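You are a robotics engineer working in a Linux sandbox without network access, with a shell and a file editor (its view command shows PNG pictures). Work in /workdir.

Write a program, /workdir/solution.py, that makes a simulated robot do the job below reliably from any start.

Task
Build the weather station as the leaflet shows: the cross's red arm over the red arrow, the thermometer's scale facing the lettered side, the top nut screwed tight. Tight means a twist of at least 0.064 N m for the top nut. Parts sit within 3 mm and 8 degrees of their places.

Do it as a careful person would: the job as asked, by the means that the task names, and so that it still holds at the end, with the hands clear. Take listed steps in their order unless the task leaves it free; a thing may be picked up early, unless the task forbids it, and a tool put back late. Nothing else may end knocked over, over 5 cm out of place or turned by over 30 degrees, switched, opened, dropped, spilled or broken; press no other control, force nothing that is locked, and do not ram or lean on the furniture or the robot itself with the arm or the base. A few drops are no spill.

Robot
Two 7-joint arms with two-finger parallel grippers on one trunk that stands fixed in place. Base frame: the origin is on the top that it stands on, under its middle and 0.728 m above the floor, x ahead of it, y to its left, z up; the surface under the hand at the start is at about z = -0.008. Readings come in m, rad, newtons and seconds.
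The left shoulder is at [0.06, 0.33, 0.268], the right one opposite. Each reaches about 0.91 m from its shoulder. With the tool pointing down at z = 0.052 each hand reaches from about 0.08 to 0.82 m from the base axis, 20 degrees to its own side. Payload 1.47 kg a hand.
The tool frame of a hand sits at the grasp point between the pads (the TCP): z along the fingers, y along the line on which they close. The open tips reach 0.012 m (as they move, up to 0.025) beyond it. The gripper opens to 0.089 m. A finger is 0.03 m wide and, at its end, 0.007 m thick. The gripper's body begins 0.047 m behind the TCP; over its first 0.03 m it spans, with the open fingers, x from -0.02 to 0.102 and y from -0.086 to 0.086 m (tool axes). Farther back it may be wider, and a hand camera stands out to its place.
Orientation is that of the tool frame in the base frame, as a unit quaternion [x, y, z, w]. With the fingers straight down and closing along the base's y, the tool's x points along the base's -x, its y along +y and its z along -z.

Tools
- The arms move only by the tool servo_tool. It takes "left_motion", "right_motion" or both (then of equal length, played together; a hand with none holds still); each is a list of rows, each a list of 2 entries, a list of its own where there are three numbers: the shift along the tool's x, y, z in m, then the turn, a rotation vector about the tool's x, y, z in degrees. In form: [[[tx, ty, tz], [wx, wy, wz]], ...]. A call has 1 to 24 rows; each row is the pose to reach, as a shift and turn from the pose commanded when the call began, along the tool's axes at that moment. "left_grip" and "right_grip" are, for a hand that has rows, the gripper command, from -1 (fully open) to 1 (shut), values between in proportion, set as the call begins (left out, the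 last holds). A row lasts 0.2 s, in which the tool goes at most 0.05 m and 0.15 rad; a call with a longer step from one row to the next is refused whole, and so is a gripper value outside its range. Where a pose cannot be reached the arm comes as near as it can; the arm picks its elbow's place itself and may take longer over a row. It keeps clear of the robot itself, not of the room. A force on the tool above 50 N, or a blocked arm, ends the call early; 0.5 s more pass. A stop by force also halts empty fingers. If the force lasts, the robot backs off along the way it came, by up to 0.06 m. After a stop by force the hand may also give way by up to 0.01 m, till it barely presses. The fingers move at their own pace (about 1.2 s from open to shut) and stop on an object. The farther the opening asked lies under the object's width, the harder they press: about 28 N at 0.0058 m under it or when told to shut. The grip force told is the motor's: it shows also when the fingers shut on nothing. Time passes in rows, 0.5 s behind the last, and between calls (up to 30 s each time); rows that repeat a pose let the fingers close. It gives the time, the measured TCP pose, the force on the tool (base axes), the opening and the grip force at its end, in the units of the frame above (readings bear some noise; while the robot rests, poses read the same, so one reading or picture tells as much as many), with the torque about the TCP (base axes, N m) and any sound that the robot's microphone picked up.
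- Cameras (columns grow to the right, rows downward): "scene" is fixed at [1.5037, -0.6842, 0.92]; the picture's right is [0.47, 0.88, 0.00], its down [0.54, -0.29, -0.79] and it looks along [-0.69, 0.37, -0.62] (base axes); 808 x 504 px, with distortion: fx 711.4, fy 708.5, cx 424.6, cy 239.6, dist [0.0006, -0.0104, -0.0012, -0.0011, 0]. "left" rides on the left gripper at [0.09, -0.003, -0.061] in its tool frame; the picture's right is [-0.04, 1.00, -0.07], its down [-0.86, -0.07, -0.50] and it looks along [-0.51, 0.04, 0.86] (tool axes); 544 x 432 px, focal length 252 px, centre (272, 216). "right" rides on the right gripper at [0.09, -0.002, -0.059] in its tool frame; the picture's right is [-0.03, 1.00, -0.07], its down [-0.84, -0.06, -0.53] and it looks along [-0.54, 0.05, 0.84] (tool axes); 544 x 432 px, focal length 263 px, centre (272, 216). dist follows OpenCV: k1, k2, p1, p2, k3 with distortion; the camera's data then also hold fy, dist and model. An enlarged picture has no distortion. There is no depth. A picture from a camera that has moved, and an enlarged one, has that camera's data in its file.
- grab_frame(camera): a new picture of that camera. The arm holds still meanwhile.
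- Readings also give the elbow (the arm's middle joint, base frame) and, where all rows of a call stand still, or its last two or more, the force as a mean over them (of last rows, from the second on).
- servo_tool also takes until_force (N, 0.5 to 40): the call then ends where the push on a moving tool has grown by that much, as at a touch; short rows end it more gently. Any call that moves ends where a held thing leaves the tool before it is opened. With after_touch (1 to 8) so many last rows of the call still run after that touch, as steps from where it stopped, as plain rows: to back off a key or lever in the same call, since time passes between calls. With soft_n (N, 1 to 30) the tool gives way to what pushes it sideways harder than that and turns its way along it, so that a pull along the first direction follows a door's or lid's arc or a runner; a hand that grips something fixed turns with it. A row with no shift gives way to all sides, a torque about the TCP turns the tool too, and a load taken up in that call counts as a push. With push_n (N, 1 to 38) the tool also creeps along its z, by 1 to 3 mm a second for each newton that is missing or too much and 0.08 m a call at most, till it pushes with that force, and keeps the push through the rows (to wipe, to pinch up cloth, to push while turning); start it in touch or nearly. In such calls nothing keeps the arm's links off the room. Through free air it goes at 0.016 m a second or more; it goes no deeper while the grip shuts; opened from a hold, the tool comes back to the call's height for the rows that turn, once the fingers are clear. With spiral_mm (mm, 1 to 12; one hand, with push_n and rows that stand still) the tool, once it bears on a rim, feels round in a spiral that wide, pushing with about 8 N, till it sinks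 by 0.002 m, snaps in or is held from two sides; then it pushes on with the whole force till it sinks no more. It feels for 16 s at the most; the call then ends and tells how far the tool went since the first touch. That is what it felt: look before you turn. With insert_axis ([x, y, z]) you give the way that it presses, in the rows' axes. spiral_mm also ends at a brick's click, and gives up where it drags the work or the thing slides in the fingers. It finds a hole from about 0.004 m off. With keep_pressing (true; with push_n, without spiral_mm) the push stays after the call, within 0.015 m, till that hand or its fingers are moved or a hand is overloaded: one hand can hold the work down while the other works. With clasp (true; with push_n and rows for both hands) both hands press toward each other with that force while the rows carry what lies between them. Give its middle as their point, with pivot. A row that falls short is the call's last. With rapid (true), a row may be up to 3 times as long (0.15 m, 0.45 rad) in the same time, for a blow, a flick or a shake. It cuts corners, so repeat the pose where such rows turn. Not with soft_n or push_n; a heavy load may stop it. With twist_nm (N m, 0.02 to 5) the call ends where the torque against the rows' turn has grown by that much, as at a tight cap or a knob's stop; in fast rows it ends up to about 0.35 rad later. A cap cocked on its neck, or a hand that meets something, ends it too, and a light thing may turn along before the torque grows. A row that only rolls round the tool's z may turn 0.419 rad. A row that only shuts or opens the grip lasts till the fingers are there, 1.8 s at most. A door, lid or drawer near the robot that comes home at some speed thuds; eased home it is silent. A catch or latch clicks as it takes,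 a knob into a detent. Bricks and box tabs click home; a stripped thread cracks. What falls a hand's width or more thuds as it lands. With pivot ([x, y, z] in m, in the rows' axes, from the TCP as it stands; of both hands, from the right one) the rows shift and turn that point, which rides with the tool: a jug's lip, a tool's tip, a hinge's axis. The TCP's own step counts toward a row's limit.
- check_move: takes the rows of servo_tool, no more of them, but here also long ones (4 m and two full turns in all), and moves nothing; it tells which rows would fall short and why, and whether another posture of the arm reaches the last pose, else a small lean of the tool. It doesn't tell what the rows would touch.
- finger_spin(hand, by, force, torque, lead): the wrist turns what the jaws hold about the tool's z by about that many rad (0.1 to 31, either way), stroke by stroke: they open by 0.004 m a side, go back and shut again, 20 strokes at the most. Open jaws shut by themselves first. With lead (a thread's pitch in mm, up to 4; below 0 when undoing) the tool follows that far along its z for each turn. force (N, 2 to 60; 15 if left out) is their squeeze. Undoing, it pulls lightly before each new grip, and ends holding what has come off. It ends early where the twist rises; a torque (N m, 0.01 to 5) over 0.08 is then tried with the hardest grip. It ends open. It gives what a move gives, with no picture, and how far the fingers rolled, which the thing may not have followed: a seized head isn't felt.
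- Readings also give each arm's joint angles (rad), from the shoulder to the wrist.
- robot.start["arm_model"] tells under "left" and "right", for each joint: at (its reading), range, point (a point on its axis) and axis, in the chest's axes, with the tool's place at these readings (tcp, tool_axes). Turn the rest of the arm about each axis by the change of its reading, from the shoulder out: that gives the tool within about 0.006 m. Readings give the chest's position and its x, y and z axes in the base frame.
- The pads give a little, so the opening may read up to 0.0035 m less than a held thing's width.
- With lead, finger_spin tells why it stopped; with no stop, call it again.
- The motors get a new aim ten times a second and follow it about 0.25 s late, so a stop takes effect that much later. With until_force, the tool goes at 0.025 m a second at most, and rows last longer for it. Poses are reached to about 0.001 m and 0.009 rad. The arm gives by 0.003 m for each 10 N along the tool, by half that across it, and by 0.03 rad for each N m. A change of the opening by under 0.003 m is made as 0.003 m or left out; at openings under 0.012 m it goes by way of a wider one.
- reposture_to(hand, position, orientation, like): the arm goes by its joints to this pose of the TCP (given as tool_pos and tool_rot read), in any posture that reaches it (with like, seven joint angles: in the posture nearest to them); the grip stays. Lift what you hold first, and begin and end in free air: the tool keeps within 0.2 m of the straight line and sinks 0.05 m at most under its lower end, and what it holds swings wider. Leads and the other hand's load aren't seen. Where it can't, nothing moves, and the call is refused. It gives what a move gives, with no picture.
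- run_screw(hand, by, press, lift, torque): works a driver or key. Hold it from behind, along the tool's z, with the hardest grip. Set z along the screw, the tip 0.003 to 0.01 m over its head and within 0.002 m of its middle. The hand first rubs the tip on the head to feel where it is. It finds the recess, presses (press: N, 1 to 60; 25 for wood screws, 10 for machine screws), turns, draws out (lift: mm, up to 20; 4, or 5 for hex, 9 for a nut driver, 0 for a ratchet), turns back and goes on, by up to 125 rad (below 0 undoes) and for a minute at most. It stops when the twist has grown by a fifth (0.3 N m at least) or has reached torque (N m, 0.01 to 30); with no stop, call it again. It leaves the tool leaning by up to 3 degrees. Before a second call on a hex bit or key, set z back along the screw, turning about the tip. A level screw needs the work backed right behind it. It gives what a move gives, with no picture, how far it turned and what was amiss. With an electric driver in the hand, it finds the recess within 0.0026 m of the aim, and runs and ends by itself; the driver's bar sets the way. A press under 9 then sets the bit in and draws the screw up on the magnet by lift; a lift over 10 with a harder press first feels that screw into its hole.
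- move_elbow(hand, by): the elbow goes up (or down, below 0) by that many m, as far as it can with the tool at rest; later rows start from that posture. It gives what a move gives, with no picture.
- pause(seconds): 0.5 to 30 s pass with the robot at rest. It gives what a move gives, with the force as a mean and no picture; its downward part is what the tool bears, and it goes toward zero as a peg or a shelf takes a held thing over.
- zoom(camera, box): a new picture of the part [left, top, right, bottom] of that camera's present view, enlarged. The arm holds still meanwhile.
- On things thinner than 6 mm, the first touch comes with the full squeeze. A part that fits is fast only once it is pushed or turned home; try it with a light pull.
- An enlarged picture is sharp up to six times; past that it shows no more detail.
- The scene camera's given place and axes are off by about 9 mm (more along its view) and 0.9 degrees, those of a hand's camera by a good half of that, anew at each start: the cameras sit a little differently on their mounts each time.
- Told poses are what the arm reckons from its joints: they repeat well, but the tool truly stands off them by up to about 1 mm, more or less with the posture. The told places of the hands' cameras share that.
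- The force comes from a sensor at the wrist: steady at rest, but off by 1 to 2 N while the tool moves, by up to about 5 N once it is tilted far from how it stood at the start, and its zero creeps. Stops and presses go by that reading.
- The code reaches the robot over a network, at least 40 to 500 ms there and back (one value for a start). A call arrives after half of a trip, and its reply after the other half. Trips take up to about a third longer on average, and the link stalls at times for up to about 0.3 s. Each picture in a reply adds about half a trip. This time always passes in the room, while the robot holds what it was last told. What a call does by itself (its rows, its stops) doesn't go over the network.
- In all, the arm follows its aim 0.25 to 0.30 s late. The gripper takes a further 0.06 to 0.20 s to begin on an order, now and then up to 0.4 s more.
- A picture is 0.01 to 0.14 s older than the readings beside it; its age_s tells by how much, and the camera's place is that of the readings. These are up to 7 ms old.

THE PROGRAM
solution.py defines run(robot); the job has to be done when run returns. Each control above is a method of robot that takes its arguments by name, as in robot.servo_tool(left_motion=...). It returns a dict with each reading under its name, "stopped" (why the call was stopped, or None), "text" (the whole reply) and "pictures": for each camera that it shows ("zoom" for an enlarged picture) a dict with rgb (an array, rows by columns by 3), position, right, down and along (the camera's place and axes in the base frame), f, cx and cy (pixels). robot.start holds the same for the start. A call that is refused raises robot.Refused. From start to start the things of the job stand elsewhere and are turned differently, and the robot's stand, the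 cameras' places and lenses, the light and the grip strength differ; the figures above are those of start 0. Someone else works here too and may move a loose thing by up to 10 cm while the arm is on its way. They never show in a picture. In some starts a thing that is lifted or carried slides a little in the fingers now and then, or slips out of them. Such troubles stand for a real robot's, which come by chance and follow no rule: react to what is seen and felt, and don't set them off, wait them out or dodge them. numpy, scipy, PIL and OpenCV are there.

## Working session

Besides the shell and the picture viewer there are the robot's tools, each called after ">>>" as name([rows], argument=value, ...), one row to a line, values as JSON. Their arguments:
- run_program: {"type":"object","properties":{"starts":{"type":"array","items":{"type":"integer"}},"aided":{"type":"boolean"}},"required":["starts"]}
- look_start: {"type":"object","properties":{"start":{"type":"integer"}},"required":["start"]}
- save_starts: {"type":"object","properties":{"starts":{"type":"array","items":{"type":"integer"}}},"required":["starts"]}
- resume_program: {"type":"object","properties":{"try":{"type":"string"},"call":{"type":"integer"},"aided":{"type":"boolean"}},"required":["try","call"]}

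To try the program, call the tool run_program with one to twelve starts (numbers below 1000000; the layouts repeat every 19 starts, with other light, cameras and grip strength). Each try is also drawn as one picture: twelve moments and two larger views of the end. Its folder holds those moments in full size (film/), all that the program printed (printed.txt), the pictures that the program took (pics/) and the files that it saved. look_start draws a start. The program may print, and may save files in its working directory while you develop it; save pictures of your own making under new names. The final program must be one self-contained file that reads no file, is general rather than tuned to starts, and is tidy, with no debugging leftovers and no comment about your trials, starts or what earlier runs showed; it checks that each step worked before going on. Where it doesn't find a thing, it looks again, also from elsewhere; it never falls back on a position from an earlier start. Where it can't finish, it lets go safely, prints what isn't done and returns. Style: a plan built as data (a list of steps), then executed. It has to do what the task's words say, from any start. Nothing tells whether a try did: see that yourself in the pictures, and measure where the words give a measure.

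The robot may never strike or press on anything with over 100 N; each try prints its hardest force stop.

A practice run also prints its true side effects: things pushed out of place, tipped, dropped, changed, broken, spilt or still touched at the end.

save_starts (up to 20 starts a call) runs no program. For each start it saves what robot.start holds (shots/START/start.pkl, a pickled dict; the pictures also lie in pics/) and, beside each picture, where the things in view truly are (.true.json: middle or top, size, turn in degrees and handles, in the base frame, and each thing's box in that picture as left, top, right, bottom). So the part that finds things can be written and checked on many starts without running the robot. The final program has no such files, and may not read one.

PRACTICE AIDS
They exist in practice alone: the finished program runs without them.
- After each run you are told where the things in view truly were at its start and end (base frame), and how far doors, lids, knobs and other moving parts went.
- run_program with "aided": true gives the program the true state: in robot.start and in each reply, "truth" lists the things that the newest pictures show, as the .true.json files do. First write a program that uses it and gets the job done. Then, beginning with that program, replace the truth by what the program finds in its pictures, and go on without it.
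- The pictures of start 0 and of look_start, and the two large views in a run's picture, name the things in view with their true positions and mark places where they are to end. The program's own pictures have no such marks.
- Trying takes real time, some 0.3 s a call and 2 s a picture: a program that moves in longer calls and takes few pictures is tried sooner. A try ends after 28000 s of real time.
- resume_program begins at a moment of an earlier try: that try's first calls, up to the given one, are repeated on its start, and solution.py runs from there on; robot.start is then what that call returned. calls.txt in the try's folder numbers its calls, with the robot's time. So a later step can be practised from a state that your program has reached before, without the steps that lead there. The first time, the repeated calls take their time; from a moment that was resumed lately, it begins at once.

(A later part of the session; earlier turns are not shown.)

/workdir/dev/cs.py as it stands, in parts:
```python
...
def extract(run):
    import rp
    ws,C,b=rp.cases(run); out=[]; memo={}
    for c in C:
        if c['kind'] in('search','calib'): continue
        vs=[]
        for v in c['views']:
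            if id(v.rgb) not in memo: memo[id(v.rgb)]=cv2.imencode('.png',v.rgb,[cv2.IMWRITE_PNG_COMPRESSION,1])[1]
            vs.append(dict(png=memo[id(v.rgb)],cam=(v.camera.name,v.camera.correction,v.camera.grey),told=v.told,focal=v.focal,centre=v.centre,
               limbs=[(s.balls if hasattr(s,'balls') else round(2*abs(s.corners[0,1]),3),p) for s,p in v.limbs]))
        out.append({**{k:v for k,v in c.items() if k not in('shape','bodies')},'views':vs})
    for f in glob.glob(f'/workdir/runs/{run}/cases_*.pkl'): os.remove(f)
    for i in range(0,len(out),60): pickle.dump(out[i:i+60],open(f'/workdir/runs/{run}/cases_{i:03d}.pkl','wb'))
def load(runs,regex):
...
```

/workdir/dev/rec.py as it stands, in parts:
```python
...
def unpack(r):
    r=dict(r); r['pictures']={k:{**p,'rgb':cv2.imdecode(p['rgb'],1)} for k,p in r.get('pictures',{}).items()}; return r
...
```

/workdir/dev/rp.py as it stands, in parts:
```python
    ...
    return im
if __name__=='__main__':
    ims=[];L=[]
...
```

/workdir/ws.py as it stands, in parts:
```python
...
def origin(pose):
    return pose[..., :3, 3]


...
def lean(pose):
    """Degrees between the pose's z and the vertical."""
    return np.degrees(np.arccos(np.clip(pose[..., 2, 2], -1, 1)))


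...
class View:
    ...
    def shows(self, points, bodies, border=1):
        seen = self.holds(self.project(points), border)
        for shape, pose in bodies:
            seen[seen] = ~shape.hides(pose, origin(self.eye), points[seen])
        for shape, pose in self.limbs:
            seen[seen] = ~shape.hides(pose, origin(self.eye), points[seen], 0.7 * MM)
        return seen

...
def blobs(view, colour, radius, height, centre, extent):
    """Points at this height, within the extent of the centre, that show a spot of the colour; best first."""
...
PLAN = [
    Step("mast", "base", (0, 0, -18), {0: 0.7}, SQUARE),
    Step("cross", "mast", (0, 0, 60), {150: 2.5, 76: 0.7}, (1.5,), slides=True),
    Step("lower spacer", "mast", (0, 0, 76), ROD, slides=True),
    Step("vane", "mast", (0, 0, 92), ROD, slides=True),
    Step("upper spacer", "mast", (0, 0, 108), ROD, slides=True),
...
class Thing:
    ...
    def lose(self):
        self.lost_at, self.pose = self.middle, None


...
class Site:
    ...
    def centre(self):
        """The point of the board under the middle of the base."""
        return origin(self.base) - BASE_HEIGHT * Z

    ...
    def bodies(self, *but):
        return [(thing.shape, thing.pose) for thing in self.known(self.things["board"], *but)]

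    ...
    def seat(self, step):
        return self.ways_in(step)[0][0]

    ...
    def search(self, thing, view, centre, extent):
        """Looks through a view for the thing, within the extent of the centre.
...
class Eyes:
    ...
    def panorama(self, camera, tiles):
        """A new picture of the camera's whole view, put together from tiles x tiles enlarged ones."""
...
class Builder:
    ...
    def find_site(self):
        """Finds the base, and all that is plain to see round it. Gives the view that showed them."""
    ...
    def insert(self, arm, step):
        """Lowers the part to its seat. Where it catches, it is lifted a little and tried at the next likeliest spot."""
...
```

View /workdir/dev/v.png

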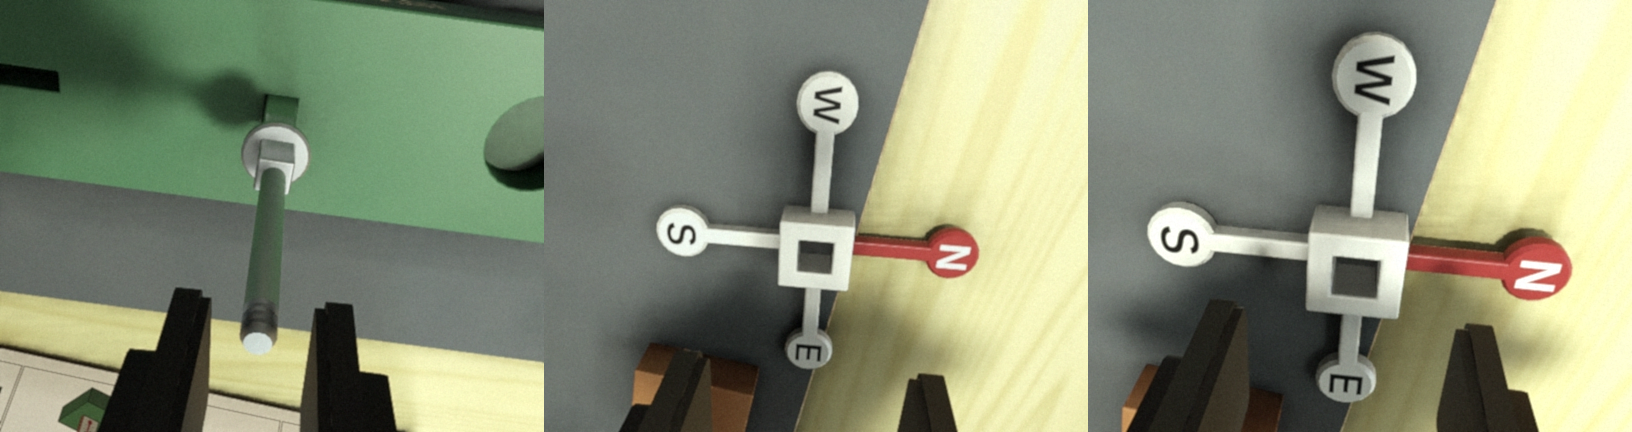

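```bash
cd /workdir; cat src/30_vision.py; sed -n 1,135p src/50_plan.py
```

```text
# ---------------------------------------------------------------------------
# Seeing: colours propose a place, a shape's outline locks on, its edges are fitted.
# A "body" is a (shape, pose) pair.
# ---------------------------------------------------------------------------

# Hue range in degrees and least saturation, with the work board taken as neutral grey.
HUES = {"red": (-18, 24, 0.45), "orange": (3, 39, 0.55), "amber": (16, 49, 0.5), "yellow": (27, 60, 0.52),
        "green": (75, 160, 0.2), "blue": (195, 245, 0.3)}
MATT_SHARE = 0.6    # so much of a surface shows its colour at least; the rest may shine
DIRECTIONS = 8


def ramp(values, low, high):
    return np.clip((values - low) / (high - low), 0, 1)


def ranked(items):
    """The items by their first entry, a score; best first."""
    return sorted(items, key=lambda item: -item[0])


@dataclass
class Camera:
    name: str
    picture: dict
    correction: np.ndarray = field(default_factory=lambda: np.eye(4))
    grey: np.ndarray = None


@dataclass
class View:
    """A picture without distortion. `told` is the camera's pose as the robot gives it."""
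    rgb: np.ndarray
    camera: Camera
    told: np.ndarray
    focal: np.ndarray
    centre: np.ndarray
    limbs: list = field(default_factory=list)

    @classmethod
    def of(cls, picture, camera, limbs=()):
        told = shift(picture["position"])
        left, _, right = np.linalg.svd(np.column_stack([picture[axis] for axis in ("right", "down", "along")]))
        told[:3, :3] = left @ right
        return cls(picture["rgb"], camera, told, np.full(2, float(picture["f"])),
                   np.array([picture["cx"], picture["cy"]]) - 0.5, list(limbs))

    @property
    def eye(self):
        return self.told @ self.camera.correction

    @property
    def size(self):
        return np.array(self.rgb.shape[1::-1])

    def project(self, points):
        seen = (points - origin(self.eye)) @ self.eye[:3, :3]
        return self.centre + self.focal * seen[..., :2] / np.maximum(seen[..., 2:], 1e-3)

    def lands(self, pixels, height, up=Z):
        """Where the rays through pixels meet the plane at this height."""
        eye = self.eye
        rays = (pixels - self.centre) / self.focal @ eye[:3, :2].T + eye[:3, 2]
        return origin(eye) + rays * (height - origin(eye) @ up) / (rays @ up)[..., None]

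    def grain(self, point):
        """The metres that one pixel covers at a point."""
        return max((point - origin(self.eye)) @ self.eye[:3, 2], 0.02) / self.focal[0]

    def holds(self, pixels, border=1):
        return ((pixels >= border) & (pixels <= self.size - 1 - border)).all(-1)

    def shows(self, points, bodies, border=1):
        seen = self.holds(self.project(points), border)
        for shape, pose in bodies:
            seen[seen] = ~shape.hides(pose, origin(self.eye), points[seen])
        for shape, pose in self.limbs:
            seen[seen] = ~shape.hides(pose, origin(self.eye), points[seen], 0.7 * MM)
        return seen

    def patch(self, points, border, grain):
        """The part round some points, no finer than the grain, with a border in metres."""
        pixels, own = self.project(points), self.grain(points.mean(0))
        low = np.clip(np.floor(pixels.min(0) - border / own), 0, self.size - 16).astype(int)
        high = np.clip(np.ceil(pixels.max(0) + border / own), low + 16, self.size).astype(int)
        size = np.maximum(np.round((high - low) * min(own / grain, 1)), 4).astype(int)
        rgb = cv2.resize(self.rgb[low[1]:high[1], low[0]:high[0]].astype(np.float32), tuple(size),
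                         interpolation=cv2.INTER_AREA)
        scale = size / (high - low)
        return replace(self, rgb=rgb, focal=self.focal * scale, centre=(self.centre - low + 0.5) * scale - 0.5)

    @cached_property
    def tone(self):
        return np.log(self.rgb.astype(np.float32) + 25)

    @cached_property
    def hsv(self):
        grey = self.camera.grey if self.camera.grey is not None else np.full(3, 100)
        return cv2.cvtColor((self.rgb / grey).astype(np.float32), cv2.COLOR_RGB2HSV)

    def likeness(self, colour):
        """For each pixel, from 0 to 1, how well it has the named colour."""
        if colour == "striped":
            tone = cv2.GaussianBlur(self.tone[..., 0], (0, 0), 0.7)
            return ramp(cv2.morphologyEx(tone, cv2.MORPH_BLACKHAT, np.ones((5, 5))), 0.04, 0.12)
        hue, saturation, value = np.moveaxis(self.hsv, -1, 0)
        if colour == "black":
            return ramp(value, 0.72, 0.5) * ramp(saturation * value, 0.25, 0.15)
        if colour == "white":
            return ramp(value, 0.8, 1.2) * ramp(saturation, 0.35, 0.2)
        if colour == "cream":
            return ramp(value, 0.6, 0.9) * ramp(saturation, 0.6, 0.45)
        low, high, vivid = HUES[colour]
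        off = abs(wrap(hue - (low + high) / 2)) - (high - low) / 2
        return ramp(off, 4, -3) * ramp(saturation, vivid - 0.1, vivid + 0.08) * ramp(value, 0.15, 0.3)

    @cached_property
    def contours(self):
        """For each direction a map of the edges across it, then for each a map of the dark lines."""
        tone = cv2.GaussianBlur(self.tone, (0, 0), 0.6)
        du, dv = (cv2.Sobel(tone, -1, i, 1 - i, scale=1 / 8) for i in (1, 0))
        duu, duv, dvv = (cv2.Sobel(tone[..., 0], -1, i, 2 - i, scale=1 / 4) for i in (2, 1, 0))
        angles = np.arange(DIRECTIONS) * np.pi / DIRECTIONS
        turns = np.column_stack([np.cos(angles), np.sin(angles)]).astype(np.float32)
        edges = np.array([norm(c * du + s * dv, axis=-1) for c, s in turns])
        lines = np.array([c * c * duu + 2 * c * s * duv + s * s * dvv for c, s in turns])
        maps = [ramp(layers - 1.5 * abs(np.roll(layers, DIRECTIONS // 2, 0)), 0.005, full)
                for layers, full in ((edges, 0.06), (lines, 0.04))]
        return np.array([cv2.GaussianBlur(0.7 * cv2.dilate(layer, np.ones((3, 3))) + 0.3 * layer, (0, 0), 0.6)
                         for layer in np.concatenate(maps)])


def outline(shape, pose, view, bodies):
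    """The shape's visible edge points: their indices, their pixels and the edges' normals there."""
    sight = unit(apply_one(inv(pose), origin(view.eye)) - shape.edge)
    left, right = (shape.left * sight).sum(1), (shape.right * sight).sum(1)
    facing = np.where(shape.kind == CURVE, left * right < 0, np.maximum(left, right) > 0.1)
    index = np.flatnonzero(facing & (abs((shape.along * sight).sum(1)) < 0.96))
    index = index[view.shows(apply(pose, shape.edge[index]), bodies if shape.clear else [(shape, pose), *bodies])]
    pixels = view.project(apply(pose, shape.edge[index]))
    along = unit(view.project(apply(pose, shape.edge[index] + shape.along[index] * 1e-4)) - pixels)
    return index, pixels, along[:, ::-1] * (1, -1)


def visible_skin(shape, pose, view, bodies):
    """The indices of the shape's visible surface points, and how squarely each is seen."""
    facing = (shape.normal * unit(apply_one(inv(pose), origin(view.eye)) - shape.skin)).sum(1)
    index = np.flatnonzero(facing > 0.15)
    index = index[view.shows(apply(pose, shape.skin[index]), [(shape, pose), *bodies])]
    return index, facing[index]


def score_maps(shape, guesses, view, bodies, span, grain):
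    """A patch of the view, and for each guessed pose how well it fits there when shifted by up to the span."""
    patch = view.patch(apply(np.array(guesses), shape.corners).reshape(-1, 3), span + 6 * grain, grain)
    steps = round(span / patch.grain(apply_one(guesses[0], shape.middle)))
    colours = sorted(set(shape.colour) - {""})
    layers = np.concatenate([patch.contours] + [patch.likeness(colour)[None] for colour in colours])
    windows = np.lib.stride_tricks.sliding_window_view(
        np.pad(layers, ((0, 0), (steps, steps), (steps, steps))), (2 * steps + 1,) * 2, (1, 2))

    def mean(layer, pixels, weights):
        u, v = np.round(pixels).astype(int).T
        return np.tensordot(weights / (weights.sum() + 3), windows[layer, v, u], 1)

    maps = []
    for pose in guesses:
        index, pixels, normals = outline(shape, pose, patch, bodies)
        direction = np.round(heading(normals) * DIRECTIONS / 180).astype(int) % DIRECTIONS
        rarity = np.sqrt(len(index) / DIRECTIONS / np.bincount(direction)[direction])
        score = mean(direction + DIRECTIONS * (shape.kind[index] == LINE), pixels, rarity)
        if colours:
            index, facing = visible_skin(shape, pose, patch, bodies)
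            pixels = patch.project(apply(pose, shape.skin[index]))
            shares = [np.minimum(mean(2 * DIRECTIONS + i, pixels[own], facing[own]) / MATT_SHARE, 1)
                      for i, colour in enumerate(colours) if facing[own := shape.colour[index] == colour].sum() > 3]
            score = np.sqrt(score * np.mean(shares or [0], axis=0))
        maps.append(score)
    return patch, np.array(maps)


def joint_scores(shape, guesses, views, bodies, offsets, grain):
    """How well each guessed pose fits all the views together when it is moved by each of the offsets."""
    middle, scores = apply_one(guesses[0], shape.middle), []
    for view in views:
        patch, maps = score_maps(shape, guesses, view, bodies, 1.3 * abs(offsets).max(), grain)
        pixels = patch.project(middle + offsets) - patch.project(middle) + maps.shape[1] // 2
        u, v = np.clip(np.round(pixels), 0, maps.shape[1] - 1).astype(int).T
        scores.append(maps[:, v, u])
    return np.mean(scores, axis=0)


def slide(shape, guesses, view, bodies, span, grain, up=Z):
    """Slides each guessed pose over the picture by up to the span, at its height. Gives its best (score, pose)."""
    patch, maps = score_maps(shape, guesses, view, bodies, span, grain)
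    found = []
    for pose, score in zip(guesses, maps):
        offset = np.flip(np.unravel_index(score.argmax(), score.shape)) - len(score) // 2
        middle = apply_one(pose, shape.middle)
        moved = patch.lands(patch.project(middle) + offset, middle @ up, up)
        found.append((float(score.max()), shift(moved - middle) @ pose))
    return found


def lock_on(shape, guesses, view, bodies, span, grain, up=Z):
    return ranked(slide(shape, guesses, view, bodies, span, grain, up))[0]


def agreement(shape, pose, view, bodies):
    """From 0 to 1, how well the picture shows the shape at just this pose."""
    return lock_on(shape, [pose], view, bodies, 0, max(0.4 * MM, shape.radius / 150))[0]


def match_edges(shape, pose, view, bodies, reach):
    """Looks across each visible edge, up to the reach, for its counterpart in the picture."""
    patch = view.patch(apply(pose, shape.corners), 3 * reach, reach / 5)
    grain = patch.grain(apply_one(pose, shape.middle))
    index, pixels, normals = outline(shape, pose, patch, bodies)
    if len(index) < 6:
        return None
    steps = max(round(2 * reach / grain), 3)
    offsets = np.arange(-steps - 5, steps + 6) / 2
    across = pixels[:, None] + normals[:, None] * offsets[:, None]
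    profile = 0
    for side in (-1, 0, 1):
        spots = (across + side * normals[:, None, ::-1] * (1, -1)).astype(np.float32)
        profile = profile + cv2.remap(patch.tone, spots, None, cv2.INTER_LINEAR, borderMode=cv2.BORDER_REPLICATE) / 3
    edge = norm(gaussian_filter1d(profile, 1.6, axis=1, order=1), axis=2)
    line = 2 * gaussian_filter1d(profile[..., 0], 2.2, axis=1, order=2)
    response = np.where((shape.kind[index] == LINE)[:, None], line, edge)
    before, here, after = response[:, 4:-6], response[:, 5:-5], response[:, 6:-4]
    peaks = np.where((here > before) & (here >= after) & (here > 0), here, 0)
    best = (np.sqrt(peaks) * np.exp(-0.8 * (offsets[5:-5] / offsets[-6]) ** 2)).argmax(1)
    before, here, after, peak = (a[np.arange(len(index)), best] for a in (before, here, after, peaks))
    offset = offsets[5 + best] + np.clip(0.25 * (before - after) / np.minimum(before - 2 * here + after, -1e-9), -1, 1)
    weight = ramp(peak, 0.003, 0.02) * patch.holds(pixels, steps / 2 + 2)
    return patch, shape.edge[index], pixels + normals * offset[:, None], normals * grain, weight


def fit(shape, views, place, count, bodies, reaches, trust=15, poses=None):
    """Finds the numbers x, each of unit spread, for which place(x, view) lays the shape on its edges.
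    A view weighs as much as `trust` edge points. The poses tell where each view shows the shape."""
    x = np.zeros(count)
    poses = [place(x, view) for view in views] if poses is None else poses
    for reach in reaches:
        matches = [(view, match) for view, pose in zip(views, poses)
                   if (match := match_edges(shape, pose, view, bodies, reach))]
        if not matches:
            break

        def misses(trial):
            return np.concatenate([((patch.project(apply(place(trial, view), points)) - pixels) * normals).sum(1)
                                   for view, (patch, points, pixels, normals, _) in matches])

        noise = np.concatenate([np.maximum(0.12 * MM, 0.5 * norm(match[3], axis=1)) for _, match in matches])
        weights = np.concatenate([match[4] * min(1, trust / len(match[4])) for _, match in matches]) / noise ** 2
        miss = misses(x)
        slopes = np.column_stack([(misses(x + 1e-3 * step) - miss) / 1e-3 for step in np.eye(count)])
        step = np.zeros(count)
        for scale in (3, 0.6, 0.4, 0.25, 0.15, 0.15):
            robust = weights / (1 + ((miss + slopes @ step) / np.maximum(scale * reach, noise)) ** 2)
            step = -np.linalg.solve(slopes.T * robust @ slopes + np.eye(count), slopes.T * robust @ miss + x)
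        x = x + step
        poses = [place(x, view) for view in views]
    return x


def refine(shape, guess, views, bodies, spread, reaches, axes=None, seen_at=None):
    """Fits a pose near the guess. The spread allows three shifts (m) and three turns (degrees)
    along and about the given axes, else those of the base frame through the shape's middle."""
    axes = shift(apply_one(guess, shape.middle)) if axes is None else axes
    spread = np.append(spread[:3], np.radians(spread[3:]))
    within = inv(axes) @ guess

    def place(x, _=None):
        return axes @ nudge(x * spread) @ within

    return place(fit(shape, views, place, 6, bodies, reaches, poses=seen_at))


def blobs(view, colour, radius, height, centre, extent):
    """Points at this height, within the extent of the centre, that show a spot of the colour; best first."""
    pitch = max(2 * MM, radius / 6)
    line = np.arange(-extent, extent, pitch)
    grid = np.dstack([*np.meshgrid(line + centre[0], line + centre[1]), np.full((len(line),) * 2, height)])
    grain = view.grain(np.append(centre[:2], height))
    patch = view.patch(grid[::4, ::4].reshape(-1, 3), 0.02, 0.6 * MM if colour == "striped" else max(grain, MM))
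    likeness = cv2.blur(patch.likeness(colour), (3, 3))
    plan = cv2.remap(likeness, patch.project(grid).astype(np.float32), None, cv2.INTER_LINEAR)
    inside, around = (cv2.GaussianBlur(plan, (0, 0), size * radius / pitch) for size in (0.6, 2))
    spots = inside - 0.6 * around
    peaks = (spots == maximum_filter(spots, round(2 * radius / pitch))) & (spots > 0.03)
    return grid[peaks][np.argsort(-spots[peaks])]


# ---------------------------------------------------------------------------
# The kit and the plan. Lengths are in millimetres and angles in degrees here.
# ---------------------------------------------------------------------------

ANY_WAY = tuple(range(0, 360, 15))
SQUARE = (0, 90, 180, 270)
FROM_ABOVE, ALL_ROUND = range(-60, 61, 10), range(-180, 180, 10)
STEEPEST = 65


def tilt_cost(tools, steepest=STEEPEST):
    return np.where(tilt(tools) < steepest, 0.075 * tilt(tools), np.inf)


@dataclass(frozen=True)
class Grip:
    point: tuple                    # the point of the thing that lies between the pads
    width: float
    depth: float                    # how far the finger tips reach past that point
    headings: tuple = ANY_WAY       # the directions that the tool's x may have on the thing
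    offsets: tuple = (0, -8, 8)     # where the point may lie along the pads
    tilts: range = FROM_ABOVE       # how the tool may be turned about the line on which it closes
    banks: tuple = (0,)             # how the pads may stand aslant to the thing's faces
    squeeze: float = 8              # how far under the width the jaws are told to go
    sink: float = 0                 # how much farther the tips go at last, to bear on the thing
    rolls: bool = False             # the thing can turn about its axis as the pads close
    spare: bool = False             # it serves only to bring the thing within reach or to set it upright

    @property
    def pinch(self):
        return np.multiply(self.point, MM)

    def opening(self, wider):
        return min((self.width + wider) * MM, FULL_OPENING)

    @lru_cache(maxsize=None)
    def grasps(self, shape):
        """Tool poses in the shape's frame, and what each costs for being aslant or off centre."""
        direction, pitch, bank, offset = block(self.headings, self.tilts, self.banks, self.offsets).T
        back = self.depth * MM - tip_reach(self.opening(0))
        tools = (shift(self.pinch) @ turn(Z, direction) @ turn(Y, pitch) @ turn(X, bank) @ DOWNWARD
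                 @ shift(np.outer(offset * MM, X) + back * Z))
        costs = 0.1 * abs(bank) + 0.2 * abs(offset)
        boxes = gripper_boxes(self.opening(4 + max(self.banks) % 90 / 2))
        fits = box_gaps(tools, boxes, as_balls(shape.cloud)) > MM
        return tools[fits], costs[fits]


def spare_grip(*figures, **options):
    return Grip(*figures, tilts=ALL_ROUND, spare=True, **options)


def endwise_grip(length):
    """The pads close along the thing's z."""
    return Grip((0, 0, length / 2), length, 3, ANY_WAY, (0, -10, 10), range(1), (90,), spare=True)


def stubby_grips(width):
    """The spare grips on a short cylinder."""
    return [*[spare_grip((0, 0, z), width, 3, offsets=(0, -4, 4, -7, 7, -10, 10)) for z in (4.5, 11.5)],
            endwise_grip(16)]


@dataclass(frozen=True)
class Spot:
    """The patch that gives a thing away in a picture."""
    colour: str
    point: tuple
    radius: float
    rivals: int = 12                # how many patches of that look may have to be tried
    decoy: float = 0                # the agreement that a mere shadow can reach


@dataclass(frozen=True, eq=False)
class Kind:
    shape: Shape
    spot: Spot = None
    grips: list = ()                # the first is the best
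    period: int = 360               # the turn after which it looks the same; 0 if it is round
    rests: tuple = (0,)             # the turns about its x in which it can lie
    leans: tuple = (0,)             # the leans at which it may be let go on the ground
    play: float = 0.3               # how far it may lean where it stands
    holder: Shape = None            # the block that it comes in
    off_board: tuple = (-200, 80)   # how far outside the work board it is likely to be, at the least and the most

    @cached_property
    def packed(self):
        """The kind as it comes, in its holder."""
        if self.holder is None:
            return self
        return replace(self, shape=self.shape + self.holder, spot=Spot("amber", (0, 0, 10), 24), rests=(0,))

    def attitudes(self, rest, step):
        """All the ways to be turned in one of its rests, so many degrees apart."""
        return turn(Z, np.arange(0, (self.period or 1) if rest % 180 == 0 else 360, step)) @ turn(X, rest)

    def stances(self, grip, grasps):
        """For each grasp, the most upright pose in which to let go over a spot of level ground, and its cost."""
        angles = np.outer(self.leans, (-1, 1)).reshape(-1, 1)
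        axes = unit(np.cross(Z, grasps[:, :3, 2] + 0.001 * grasps[:, :3, 0]))
        poses = turn(axes, angles[:, 0]) @ shift(-self.shape.middle)
        hand = np.vstack(mirrored(gripper_boxes(grip.opening(0))))
        lowest = lowest_point(poses, self.shape.corners)
        fall = np.maximum(lowest - lowest_point(poses @ grasps, hand) + 2.5 * MM, 0)
        falls_free = ((fall < 12 * MM) & (abs((poses @ grasps)[..., 2, 1]) < 0.4)
                      & ((angles == 0) | (apply_one(poses, grip.pinch)[..., 2] > -5 * MM)))
        turns_left = abs(angles) // 80
        costs = 0.2 * abs(angles) + 20 * turns_left + 0.4 * fall / MM + tilt_cost(poses @ grasps)
        costs[~falls_free] = np.inf
        best = costs.argmin(0), np.arange(len(grasps))
        return shift(np.outer((fall - lowest)[best], Z)) @ poses[best], costs[best]


@dataclass(frozen=True)
class Step:
    part: str
    onto: str                       # the thing that takes the part; the figures are in its frame
    seat: tuple                     # where the part's foot ends
    ledges: dict                    # the heights at which its foot may catch on the way in, and its play there
    turns: tuple = ANY_WAY          # how the part may be turned against the base
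    slides: bool = False            # it may be let go short of its seat, and slides home
    screwed: bool = False

    @property
    def way(self):
        """The metres from the first ledge to the seat."""
        return (max(self.ledges) - self.seat[2]) * MM

    @property
    def free_way(self):
        """The metres above the seat from which nothing can hold the part up."""
        return (min(self.ledges) - self.seat[2] - 4.5) * MM

    def play(self, height):
        """The metres of play at the ledge that lies nearest to so many metres above the seat."""
```

```bash
cd /workdir; cat > dev/vp.py <<'E'
"""vp.py RUN i j [cols] [w]: the zoom pictures of calls i..j of an unaided run -> dev/v.png"""
import cv2,numpy as np,glob,sys,os
def pics(run):
    d=f'/workdir/runs/{run}/'
    F=sorted(glob.glob(d+'pics/*_zoom.png'),key=lambda f:int(os.path.basename(f).split('_')[0]))
    C=[int(l.split()[0]) for l in open(d+'calls.txt') if l.strip().endswith('zoom')]
    return dict(zip(C,F))
if __name__=='__main__':
    P=pics(sys.argv[1]); i,j=map(int,sys.argv[2:4]); cols=int(sys.argv[4]) if len(sys.argv)>4 else 3; w=int(sys.argv[5]) if len(sys.argv)>5 else 400
    ims=[cv2.putText(cv2.resize(cv2.imread(f),(w,w*432//544),interpolation=cv2.INTER_AREA),str(c),(3,18),0,.6,(0,255,255),2) for c,f in P.items() if i<=c<=j]
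    ims+=[0*ims[0]]*(-len(ims)%cols)
    cv2.imwrite('/workdir/dev/v.png',np.vstack([np.hstack(ims[k:k+cols]) for k in range(0,len(ims),cols)])); print(len(ims))
E
dev/py vp.py 039_start449 63 72 3 480
```

```text
3
```

View /workdir/dev/v.png

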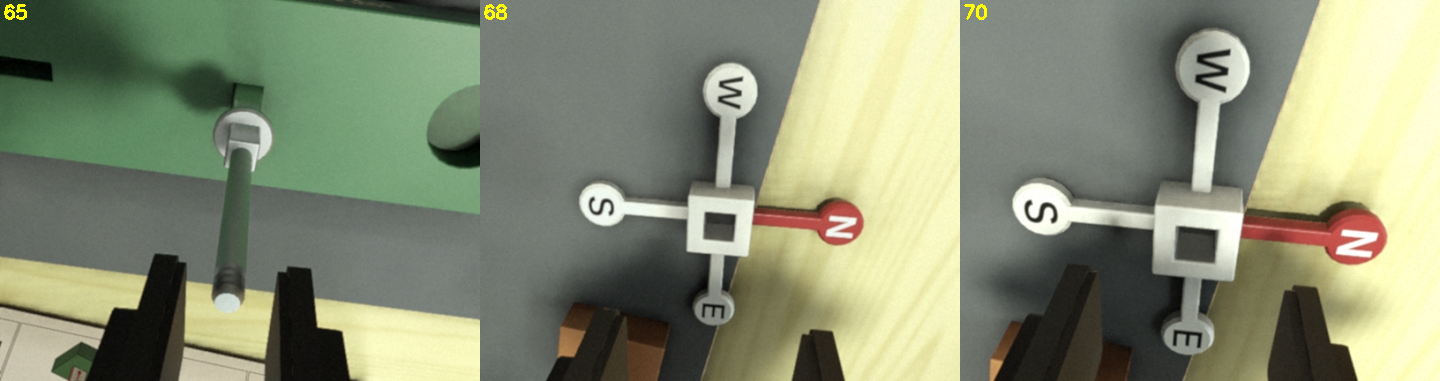

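```bash
cd /workdir; dev/py vp.py 039_start449 79 107 5 320
```

```text
20
```

View /workdir/dev/v.png

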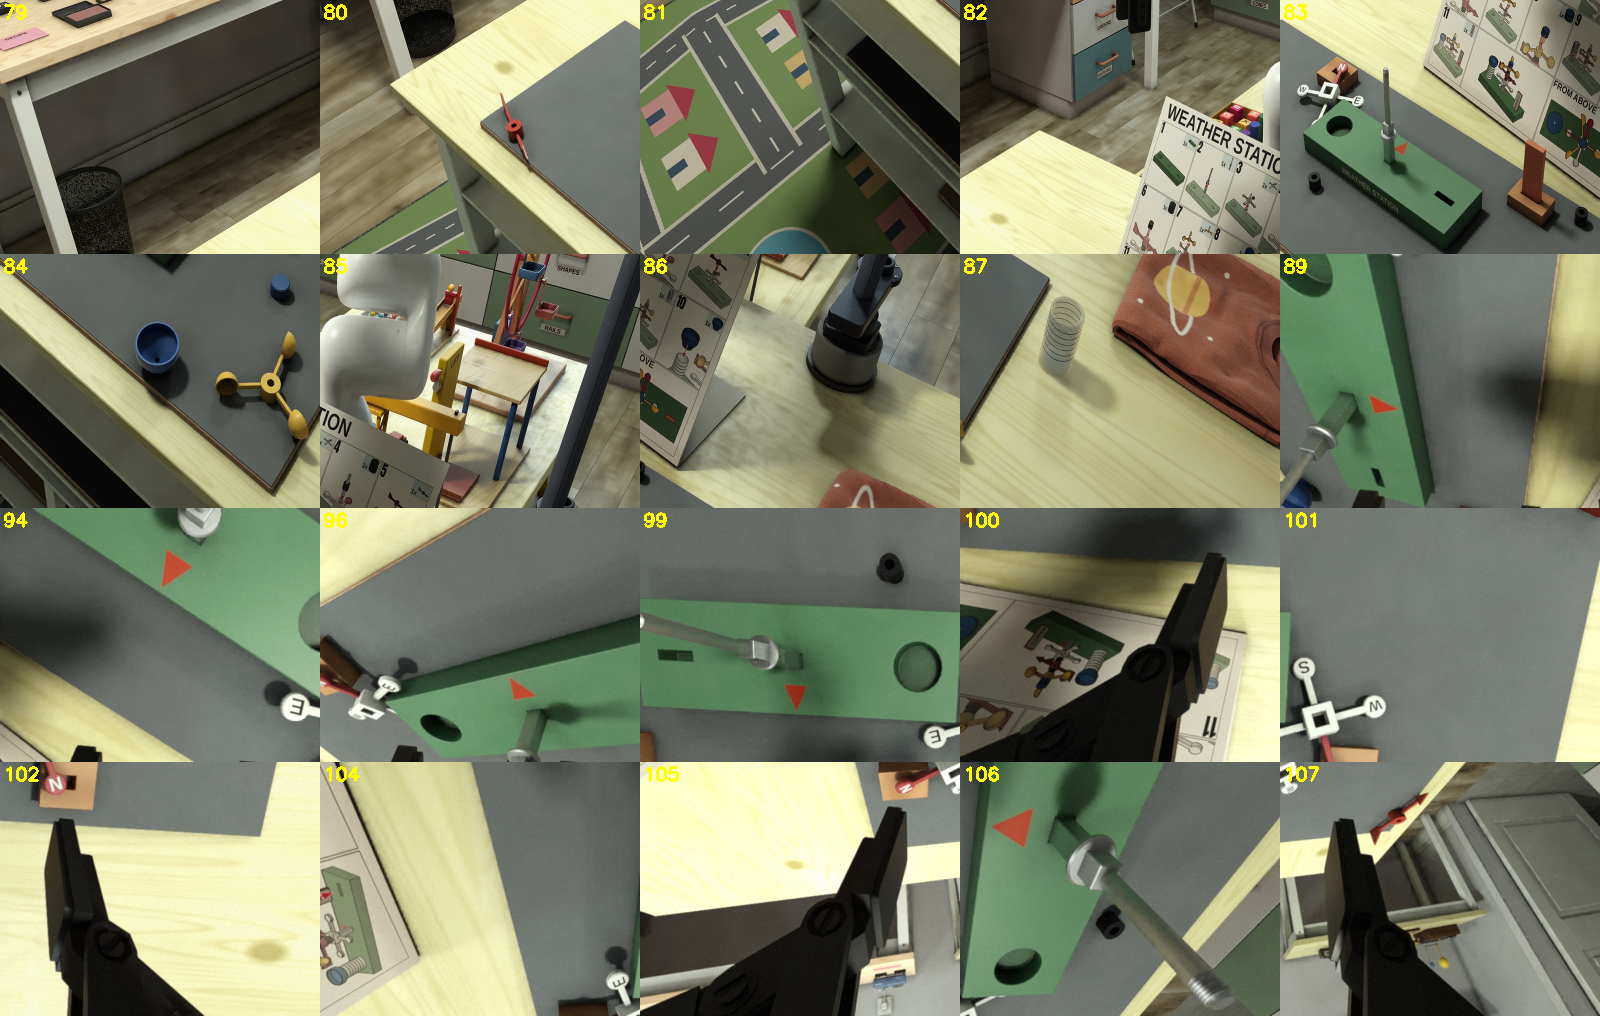

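```bash
cd /workdir; cat > dev/un.py <<'E'
"""offline Builder on the pictures of an unaided run (arms taken to be at rest)"""
import sys,json,pickle,types,time; sys.path.insert(0,'/workdir')
import cv2,numpy as np,vp,rec
def pic(f): return dict(json.load(open(f[:-4]+'.json')),rgb=cv2.imread(f)[...,::-1].copy())
def builder(ws,run):
    P=vp.pics(run); R=pickle.load(open('/workdir/runs/037_start421/rec_000.pkl','rb')); st=rec.unpack(R[0][2])
    st['pictures']['scene']=pic(f'/workdir/runs/{run}/pics/000_scene.png'); Q=dict(it=iter(P.values()))
    b=ws.Builder(types.SimpleNamespace(start=st,zoom=lambda **k:dict(pictures=dict(zoom=pic(next(Q['it'])))),Refused=KeyError))
    for r in R[1:5]: b.link.readings.update(rec.unpack(r[2]))
    b.first_view=b.find_site()
    def pano(call): Q['it']=iter(f for c,f in P.items() if c>=call); return b.eyes.panorama(b.eyes.scene,3)
    return b,pano
if __name__=='__main__':
    import ws; from ws import *
    b,pano=builder(ws,'039_start449'); v=pano(79); c=b.things['cross']; b.things['mast'].pose=b.site.seat(PLAN[0]); c.lose(); c.lost_at=np.array([.5,-.56,.2])
    sp=blobs(v,'red',.009,b.site.centre[2]+.004,b.site.centre,.65); H=origin(b.things['mast holder'].pose)
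    for i,s in enumerate(sp):
        if norm(s-H)<.09: print(i,(s-H).round(3),v.shows(s[None],b.site.bodies(c)))
    t=time.time(); print([(round(s,2),(origin(p)-H).round(3).tolist(),round(lean(p))) for s,p in b.site.search(c,v,b.site.centre,.65)],time.time()-t)
E
dev/py un.py; cat dev/sf.py
```

```text
6 [-0.015  0.002  0.   ] [False]
36 [ 0.019 -0.022  0.   ] [False]
[(np.float64(0.41), [0.014, 0.187, -0.004], 0)] 12.173926830291748
"""search on fallen cases"""
from fl import *
for c in cases():
    if not re.search(sys.argv[1],c['tag']): continue
    b,th,V=setup(c); t=c['truth']; t0=time.time(); print(c['tag'],t['tilt'],end=' ')
    for k in('scene','wide'):
        v=view(c[k],0); f=b.site.search(th,v,origin(b.site.base)-.028*Z,.65)
        print('|',*[f"{s:.2f}/{norm(v.lands(v.project(apply_one(p,th.shape.middle)),t['centre'][2])-t['centre'])*1e3:.0f}/l{lean(p):.0f}" for s,p in f[:3]],end=' ')
    print(f'{time.time()-t0:.0f}s',flush=True)
```

```bash
cd /workdir; grep -n "ground(" src/*.py | cut -c1-170; sed -n 125,330p src/60_site.py; sed -n 175,207p src/50_plan.py; cat dev/fl.py
```

```text
src/60_site.py:88:    def ground(self, points, margin=0.0):
src/60_site.py:96:        return self.ground(points, 2 * MM) + max(missing, default=0)
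src/60_site.py:387:            level = 0 if self.base is None else self.ground(apply_one(pose, shape.middle * Z))
src/70_eyes.py:125:            heights = places[:, 2] - self.site.ground(places, -shape.radius)
src/70_eyes.py:144:                afloat = abs((points[:, 2] - self.site.ground(points, -3 * MM)).min())

    def effort(self, arm, stations, opening, balls):
        """What it costs to pass through the stations (stacks of tool poses); infinite where it is not safe."""
        cost = np.zeros(len(stations[0]))
        for tools in stations:
            live = np.isfinite(cost)
            if live.any():
                ease, hand_gap, link_gap = self.room(arm, tools[live], opening, balls, 1 - self.daring / 2)
                strain = 2 * ramp(ease, 4, 1) ** 2 + 4 * ramp(hand_gap, 5 * MM, MM) + 4 * ramp(link_gap, 0.04, 0)
                safe = (hand_gap > (1.5 - 1.4 * self.daring) * MM) & (link_gap > -8 * MM * self.daring)
                cost[live] = np.where(safe, np.maximum(cost[live], strain), np.inf)
        return cost

    def pick_effort(self, arm, thing, grasps, opening):
        tools = thing.pose @ grasps
        stations = [tools, tools @ shift(-STANDOFF * Z), tools @ shift(-0.025 * Z), shift(0.05 * Z) @ tools]
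        cost = self.effort(arm, stations, opening, self.obstacles(arm))
        for poor in thing.poor_grasps:
            cost += 3 * (abs(tools[:, :3, 1] @ poor[:3, 1]) > 0.9) * (norm(origin(tools - poor), axis=1) < 0.03)
        for i in np.flatnonzero(np.isfinite(cost)):
            cost[i] += 4 * self.hidden_share(thing, stations[1][i] @ arm.mount)
        return cost

    def put_effort(self, arm, thing, grip, grasp, goals, rise):
        tools = goals @ grasp
        stations = [tools, shift(rise * Z) @ tools, shift(0.025 * Z) @ tools]
        return self.effort(arm, stations, grip.opening(LET_GO), self.obstacles(arm, thing))

    def hidden_share(self, thing, eye):
        points = apply(thing.pose, thing.shape.skin[::50])
        near = [other for other in self.known(thing, self.things["board"])
                if norm(other.middle - thing.middle) < other.shape.radius + 0.12]
        return np.mean(np.any([other.shape.hides(other.pose, origin(eye), points) for other in near], axis=0))

    def plan_transfer(self, thing, goals, goal_costs, rise, stances):
        """The cheapest transfer that takes the thing to one of the goals, or None.
        stances(grip, grasps) tells for each grasp how the thing ends at a goal, and what that costs."""
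        groups = []
        for grip in thing.kind.grips:
            grasps, costs = grip.grasps(thing.shape)
            ends, end_costs = stances(grip, grasps)
            costs = np.round(costs + end_costs + tilt_cost(thing.pose @ grasps))
            costs += (grip != thing.kind.grips[0]) * (6 + 3 * thing.tried_grips.count(grip))
            groups += [(cost, grip, grasps[costs == cost], ends[costs == cost]) for cost in np.unique(costs)]
        best, least = None, np.inf
        arms = sorted(self.arms, key=lambda arm: arm.reluctance(thing.middle))
        for (cost, grip, grasps, ends), arm, narrow in itertools.product(ranked(groups)[::-1], arms, (0, 1)):
            cost += narrow + arm.reluctance(thing.middle)
            if cost >= least:
                continue
            opening = grip.opening(10 if narrow else 18)
            costs = cost + self.pick_effort(arm, thing, grasps, opening)
            for i in np.argsort(costs)[:2 if len(goals) > 20 else 8]:
                if costs[i] < least:
                    put_costs = goal_costs + self.put_effort(arm, thing, grip, ends[i] @ grasps[i], goals, rise)
                    if (total := costs[i] + put_costs.min()) < least:
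                        best, least = Transfer(arm, grip, grasps[i], opening, total), total - 0.3
        return best

    def plan_fitting(self, step):
        """A transfer of the step's part straight to its seat."""
        thing = self.things[step.part]
        steepest = 1 if step.screwed else min(35 + lean(thing.pose) / 4 + 30 * self.daring, STEEPEST)

        def stances(grip, grasps):
            return shift(0 * origin(grasps)), tilt_cost(grasps, 0 if grip.spare else steepest)

        seats, lifts, costs = self.ways_in(step)
        return self.plan_transfer(thing, shift(np.outer(lifts, Z)) @ seats, costs, step.way + HOVER, stances)

    def plan_relay(self, thing):
        """A transfer of the thing to a free place, where it ends as nearly upright as it can."""
        return self.plan_transfer(thing, *self.free_places(thing), 0.05, thing.kind.stances)

    def pinches(self, thing, opening):
        """A handful of tool poses in which two opposite faces of the thing lie between the pads."""
        skin, normals = apply(thing.pose, thing.shape.skin), thing.shape.normal @ axes_of(thing.pose).T
        points = self.chance.choice(skin, 8000)
        direction, pitch, bank, *offset = self.chance.uniform(
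            (0, -50, -35, -12, -12, 2), (360, 50, 35, 12, 12, 9), (len(points), 6)).T
        tools = (shift(points) @ turn(Z, direction) @ turn(Y, pitch) @ turn(X, bank) @ DOWNWARD
                 @ shift(np.transpose(offset) * MM - tip_reach(opening) * Z))
        x, y, z = np.moveaxis(apply(inv(tools), skin), -1, 0)
        between = (abs(x) < 13 * MM) & (abs(y) < opening / 2) & (z < tip_reach(opening) - 2 * MM)
        facing = between * (tools[:, :3, 1] @ normals.T)
        off_centre = abs(np.where(between, y, -1).max(1) + np.where(between, y, 1).min(1)) / 2
        return tools[(np.minimum(facing.max(1), -facing.min(1)) > 0.9) & (off_centre < 7 * MM)]

    def plan_drag(self, arm, thing):
        """A tool pose and an opening with which to pinch the thing, and a shift toward free space; or None."""
        balls, skin = self.obstacles(arm, thing), apply(thing.pose, thing.shape.skin)
        walls = KDTree(balls[balls[:, 2] > skin[:, 2].min() + 3 * MM, :3])

        def crowding(pull):
            gaps = np.array([walls.query(skin + share * pull)[0].min() for share in (0.1, 0.25, 0.5, 0.75, 1)])
            return (ramp(gaps, 0.06, 0) ** 3).sum() + arm.reluctance(thing.middle + pull) ** 2 / 10

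        pulls = sorted(apply_one(turn(Z, ANY_WAY), (0.06, 0, 0.012)), key=crowding)[:8]
        for opening in (0.036, 0.02, 0.066):
            tools = self.pinches(thing, opening)
            closing = tip_reach(max(opening - 0.02, 0.018)) - tip_reach(opening)
            stations = [tools @ shift(depth * Z) for depth in (closing, -0.02, -STANDOFF)]
            costs = tilt_cost(tools) + self.effort(arm, stations, opening, self.obstacles(arm))
            tools = tools[np.argsort(costs)[:min(np.isfinite(costs).sum(), 40)]]
            for pull in pulls:
                stations = [shift(share * pull) @ tools for share in (0.3, 0.6, 1)]
                for tool in tools[np.isfinite(self.effort(arm, stations, opening, balls))]:
                    return tool, opening, pull
        return None

    def ways_down(self, arm):
        """Tool poses in which to leave the arm's load on the ground, best first.
        A thing that cannot yet be set upright is laid so that it is best to take next."""
        thing, grasp = arm.load, inv(arm.held)
        places, costs = self.free_places(thing)
        places = places @ thing.kind.stances(arm.grip, grasp[None])[0]
        costs += self.put_effort(arm, thing, arm.grip, grasp, places, 0.05)
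        costs += 100 * ramp(self.elbow_room(thing, apply(places, thing.shape.cloud)).min(1), 0.02, 0)
        order = np.argsort(costs)[:min(np.isfinite(costs).sum(), 36)]
        for i in order[lean(places[order]) > 70]:
            later = self.plan_relay(replace(thing, pose=places[i]))
            costs[i] += later.cost if later else 100
        return places[sorted(order, key=costs.item)] @ grasp

    def ways_in(self, step):
        """The poses in which the step's part may end, the heights above them to let go at, and the costs."""
        socket = self.things[step.onto].pose
        turns, lifts = block(step.turns, (0, 4, 8, 11) if step.slides else (0,)).T
        turns = turns + heading(self.base[:3, 0]) - heading(socket[:3, 0])
        return socket @ shift(np.multiply(step.seat, MM)) @ turn(Z, turns), lifts * MM, 0.1 * lifts

    def seat(self, step):
        return self.ways_in(step)[0][0]

    def in_place(self, step, seat):
        """Whether the step's part is believed to sit in the seat as it should."""
        thing = self.things[step.part]
        off = apply_one(thing.pose - seat, thing.shape.middle * Z)
        sway = SWAY * (thing.middle - origin(self.base))[2]
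        turned = abs(heading((inv(seat) @ thing.pose)[:3, 0])) if len(step.turns) == 1 else 0
        return (max(norm(off[:2]) - sway, abs(off[2])) < PLACE_TOLERANCE
                and max(lean(thing.pose), turned) < TURN_TOLERANCE)

    def move_base(self, pose):
        """Moves the beliefs about the base and all that is built on it."""
        move = pose @ inv(self.base)
        for thing in self.known():
            if thing.fitted or thing.name == "base":
                thing.pose = move @ thing.pose

    def neighbours(self, thing):
        """The loose things and holders that stand within a finger's reach of this one."""
        return [other for other in self.known(thing) if other.name not in FIXTURES and not other.fitted
                and norm((apply(other.pose, other.shape.cloud) - thing.middle)[:, :2], axis=1).min() < 0.06]

    def way_out(self, thing):
        """How far a thing has to go straight up to be free of what it stands in or on."""
        tops = [other.corners[:, 2].max() for other in self.known(thing)
                if norm((origin(other.pose) - origin(thing.pose))[:2]) < 0.02]
        return max([0.04] + [top - thing.corners[:, 2].min() + 0.02 for top in tops])

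    def elbow_room(self, thing, points):
        """For each point on the board, the level distance to the other things and to a little past the board's edge."""
        taken = np.vstack([apply(other.pose, other.shape.cloud) for other in self.known(thing, self.things["board"])])
        return np.minimum(KDTree(taken[:, :2]).query(points[..., :2])[0], 0.02 - self.outside("board", points))

    def free_places(self, thing):
        """Poses on bare board from which an arm can go on to the base, and their costs."""
        grid = apply(self.base, block(np.arange(-0.36, 0.37, 0.02), np.arange(-0.15, 0.12, 0.02), [-BASE_HEIGHT]))
        space = self.elbow_room(thing, grid)
        reach = np.min([np.maximum(abs(norm((grid - arm.shoulder)[:, :2], axis=1) - 0.48),
                                   norm((origin(self.base) - arm.shoulder)[:2]) - 0.52) for arm in self.arms], axis=0)
        costs = 3 * ramp(space - thing.shape.radius, 0.07, -0.02) + 3 * norm(grid - origin(self.base), axis=1)
        costs[(space < 0.02 + norm(thing.shape.corners[:, :2], axis=1).max()) | (reach > 0.17)] = np.inf
        chosen = []
        for i in np.argsort(costs):
            if np.isfinite(costs[i]) and len(chosen) < 5 and all(norm(grid[i] - grid[j]) > 0.08 for j in chosen):
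                chosen.append(i)
        turns = turn(Z, np.arange(0, 360, 30))
        return (shift(grid[chosen])[:, None] @ turns).reshape(-1, 4, 4), np.repeat(costs[chosen], len(turns))

    def lookouts(self, arm, point, distance):
        """Tool poses in free air from which the arm's camera looks at the point, from this far or farther."""
        direction, pitch, bank = block(range(0, 360, 30), (0, -20, 20), (0, -15, 15)).T
        for farther in (0, 0.06, 0.12, 0.2, 0.3):
            slant = 1 + 4 * farther
            tools = (shift(point) @ turn(Z, direction) @ DOWNWARD @ turn(Y, slant * pitch) @ turn(X, slant * bank)
                     @ shift(-apply_one(arm.mount, (distance + farther) * unit(np.array([0, -0.15, 1])))))
            ease, hand_gap, link_gap = self.room(arm, tools, FULL_OPENING, self.obstacles(arm), 2)
            tools = tools[(ease >= 2) & (np.minimum(hand_gap, link_gap) >= 0.035)]
            if len(tools) >= 8:
                return tools
        raise Trouble(f"the {arm.side} arm has no place to look from")

    def varied_lookouts(self, arm, point, count, feature):
        """Some lookouts whose cameras differ as much as they can in a feature, in the order of the wrist's roll."""
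        tools = self.lookouts(arm, point, 0.28)
        clear = [not any(shape.hides(pose, eye, point[None]) for shape, pose in self.bodies())
                 for eye in origin(tools @ arm.mount)]
        tools = tools[clear] if sum(clear) >= 8 else tools
        apart = cdist(*[feature(tools @ arm.mount).reshape(len(tools), -1)] * 2)
        chosen = [apart.sum(1).argmin()]
        while len(chosen) < count:
            chosen.append(apart[chosen].min(0).argmax())
        return sorted(tools[chosen], key=lambda tool: arm.to_polar(tool)[3])

                  rests=(0, 180), leans=FLAT),
    "tube": Kind(TUBE, Spot("striped", (0, 0, 42), 20),
                 [Grip((0, 0, 63), 40, 13, squeeze=6), *[spare_grip((0, 0, z), 40, 6, squeeze=6) for z in (15, 55)],
                  endwise_grip(75)],
                 period=0, rests=(0, 90, 180), leans=(0, 90, 180)),
    "nut": Kind(NUT, Spot("blue", (0, 0, 10), 13),
                [Grip((0, 0, 10), 25.5, 5, offsets=(0,)), *stubby_grips(25.5)],
                period=30, rests=(0, 90, 180), leans=(0, 15, 30, 90, 100, 180)),
    "lower spacer": SPACERS,
    "upper spacer": SPACERS,
}

ROD = {150: 1.2, 142.5: 0.5}

# The base's y points along the red arrow. So does the cross's red arm, and the thermometer's scale is on its -y.
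# The cross is set a trifle against the way in which the nut will drag it.
PLAN = [
    Step("mast", "base", (0, 0, -18), {0: 0.7}, SQUARE),
    Step("cross", "mast", (0, 0, 60), {150: 2.5, 76: 0.7}, (1.5,), slides=True),
    Step("lower spacer", "mast", (0, 0, 76), ROD, slides=True),
    Step("vane", "mast", (0, 0, 92), ROD, slides=True),
    Step("upper spacer", "mast", (0, 0, 108), ROD, slides=True),
    Step("rotor", "mast", (0, 0, 124), ROD, slides=True),
    Step("nut", "mast", (0, 0, 142), {150: 1}, screwed=True),
    Step("tube", "base", (-105, 0, -18), {0: 0.6}),
    Step("funnel", "tube", (0, 0, 65), {75: 0.6}),
    Step("thermometer", "base", (105, 0, -18), {0: 0.55}, (0,)),
]

NUT_TORQUE = 0.1    # N m
THREAD_PITCH = 1.25


"""fallen-part cases from runs/022*"""
import glob; from lay import *
def view(d,opening):
    cam=Camera(d['cam'],None,d['corr'],d['grey'])
    return View(cv2.imdecode(d['rgb'],1),cam,d['told'],d['focal'],d['centre'],[(Balls(b) if b is not None else gripper_shape(.089),p) for b,p in d['limbs']])
def cases():
    for f in sorted(glob.glob('/workdir/runs/*/fell.pkl')):
        for c in pickle.load(open(f,'rb')):
            c['tag']=f.split('/')[-2].split('start')[1]+c['name'][:3]; yield c
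def setup(c):
    r=R(); r.start=pickle.load(open('/workdir/shots/0/start.pkl','rb')); b=Builder(r)
    for n in('mast','thermometer'): b.site.note(b.things[n],c['poses'][n+' holder'])
    for n,t in b.things.items(): t.pose=c['poses'].get(n)
    return b,b.things[c['name']],[view(v,0) for v in c['views']]
def tile(ims,cols,w):
    ims=[cv2.resize(i,(w,w*4//5),interpolation=cv2.INTER_AREA) for i in ims]
    while len(ims)%cols: ims.append(0*ims[0])
    cv2.imwrite('/workdir/dev/v.png',np.vstack([np.hstack(ims[i:i+cols]) for i in range(0,len(ims),cols)])[...,::-1])
if __name__=='__main__':
    ims=[]
    for c in cases():
        im=view(c['views'][1],0).rgb.copy(); cv2.putText(im,f"{c['tag']} {c['truth']['tilt']}",(5,40),0,1.4,(255,255,0),3); ims.append(im)
    tile(ims,7,200)
```

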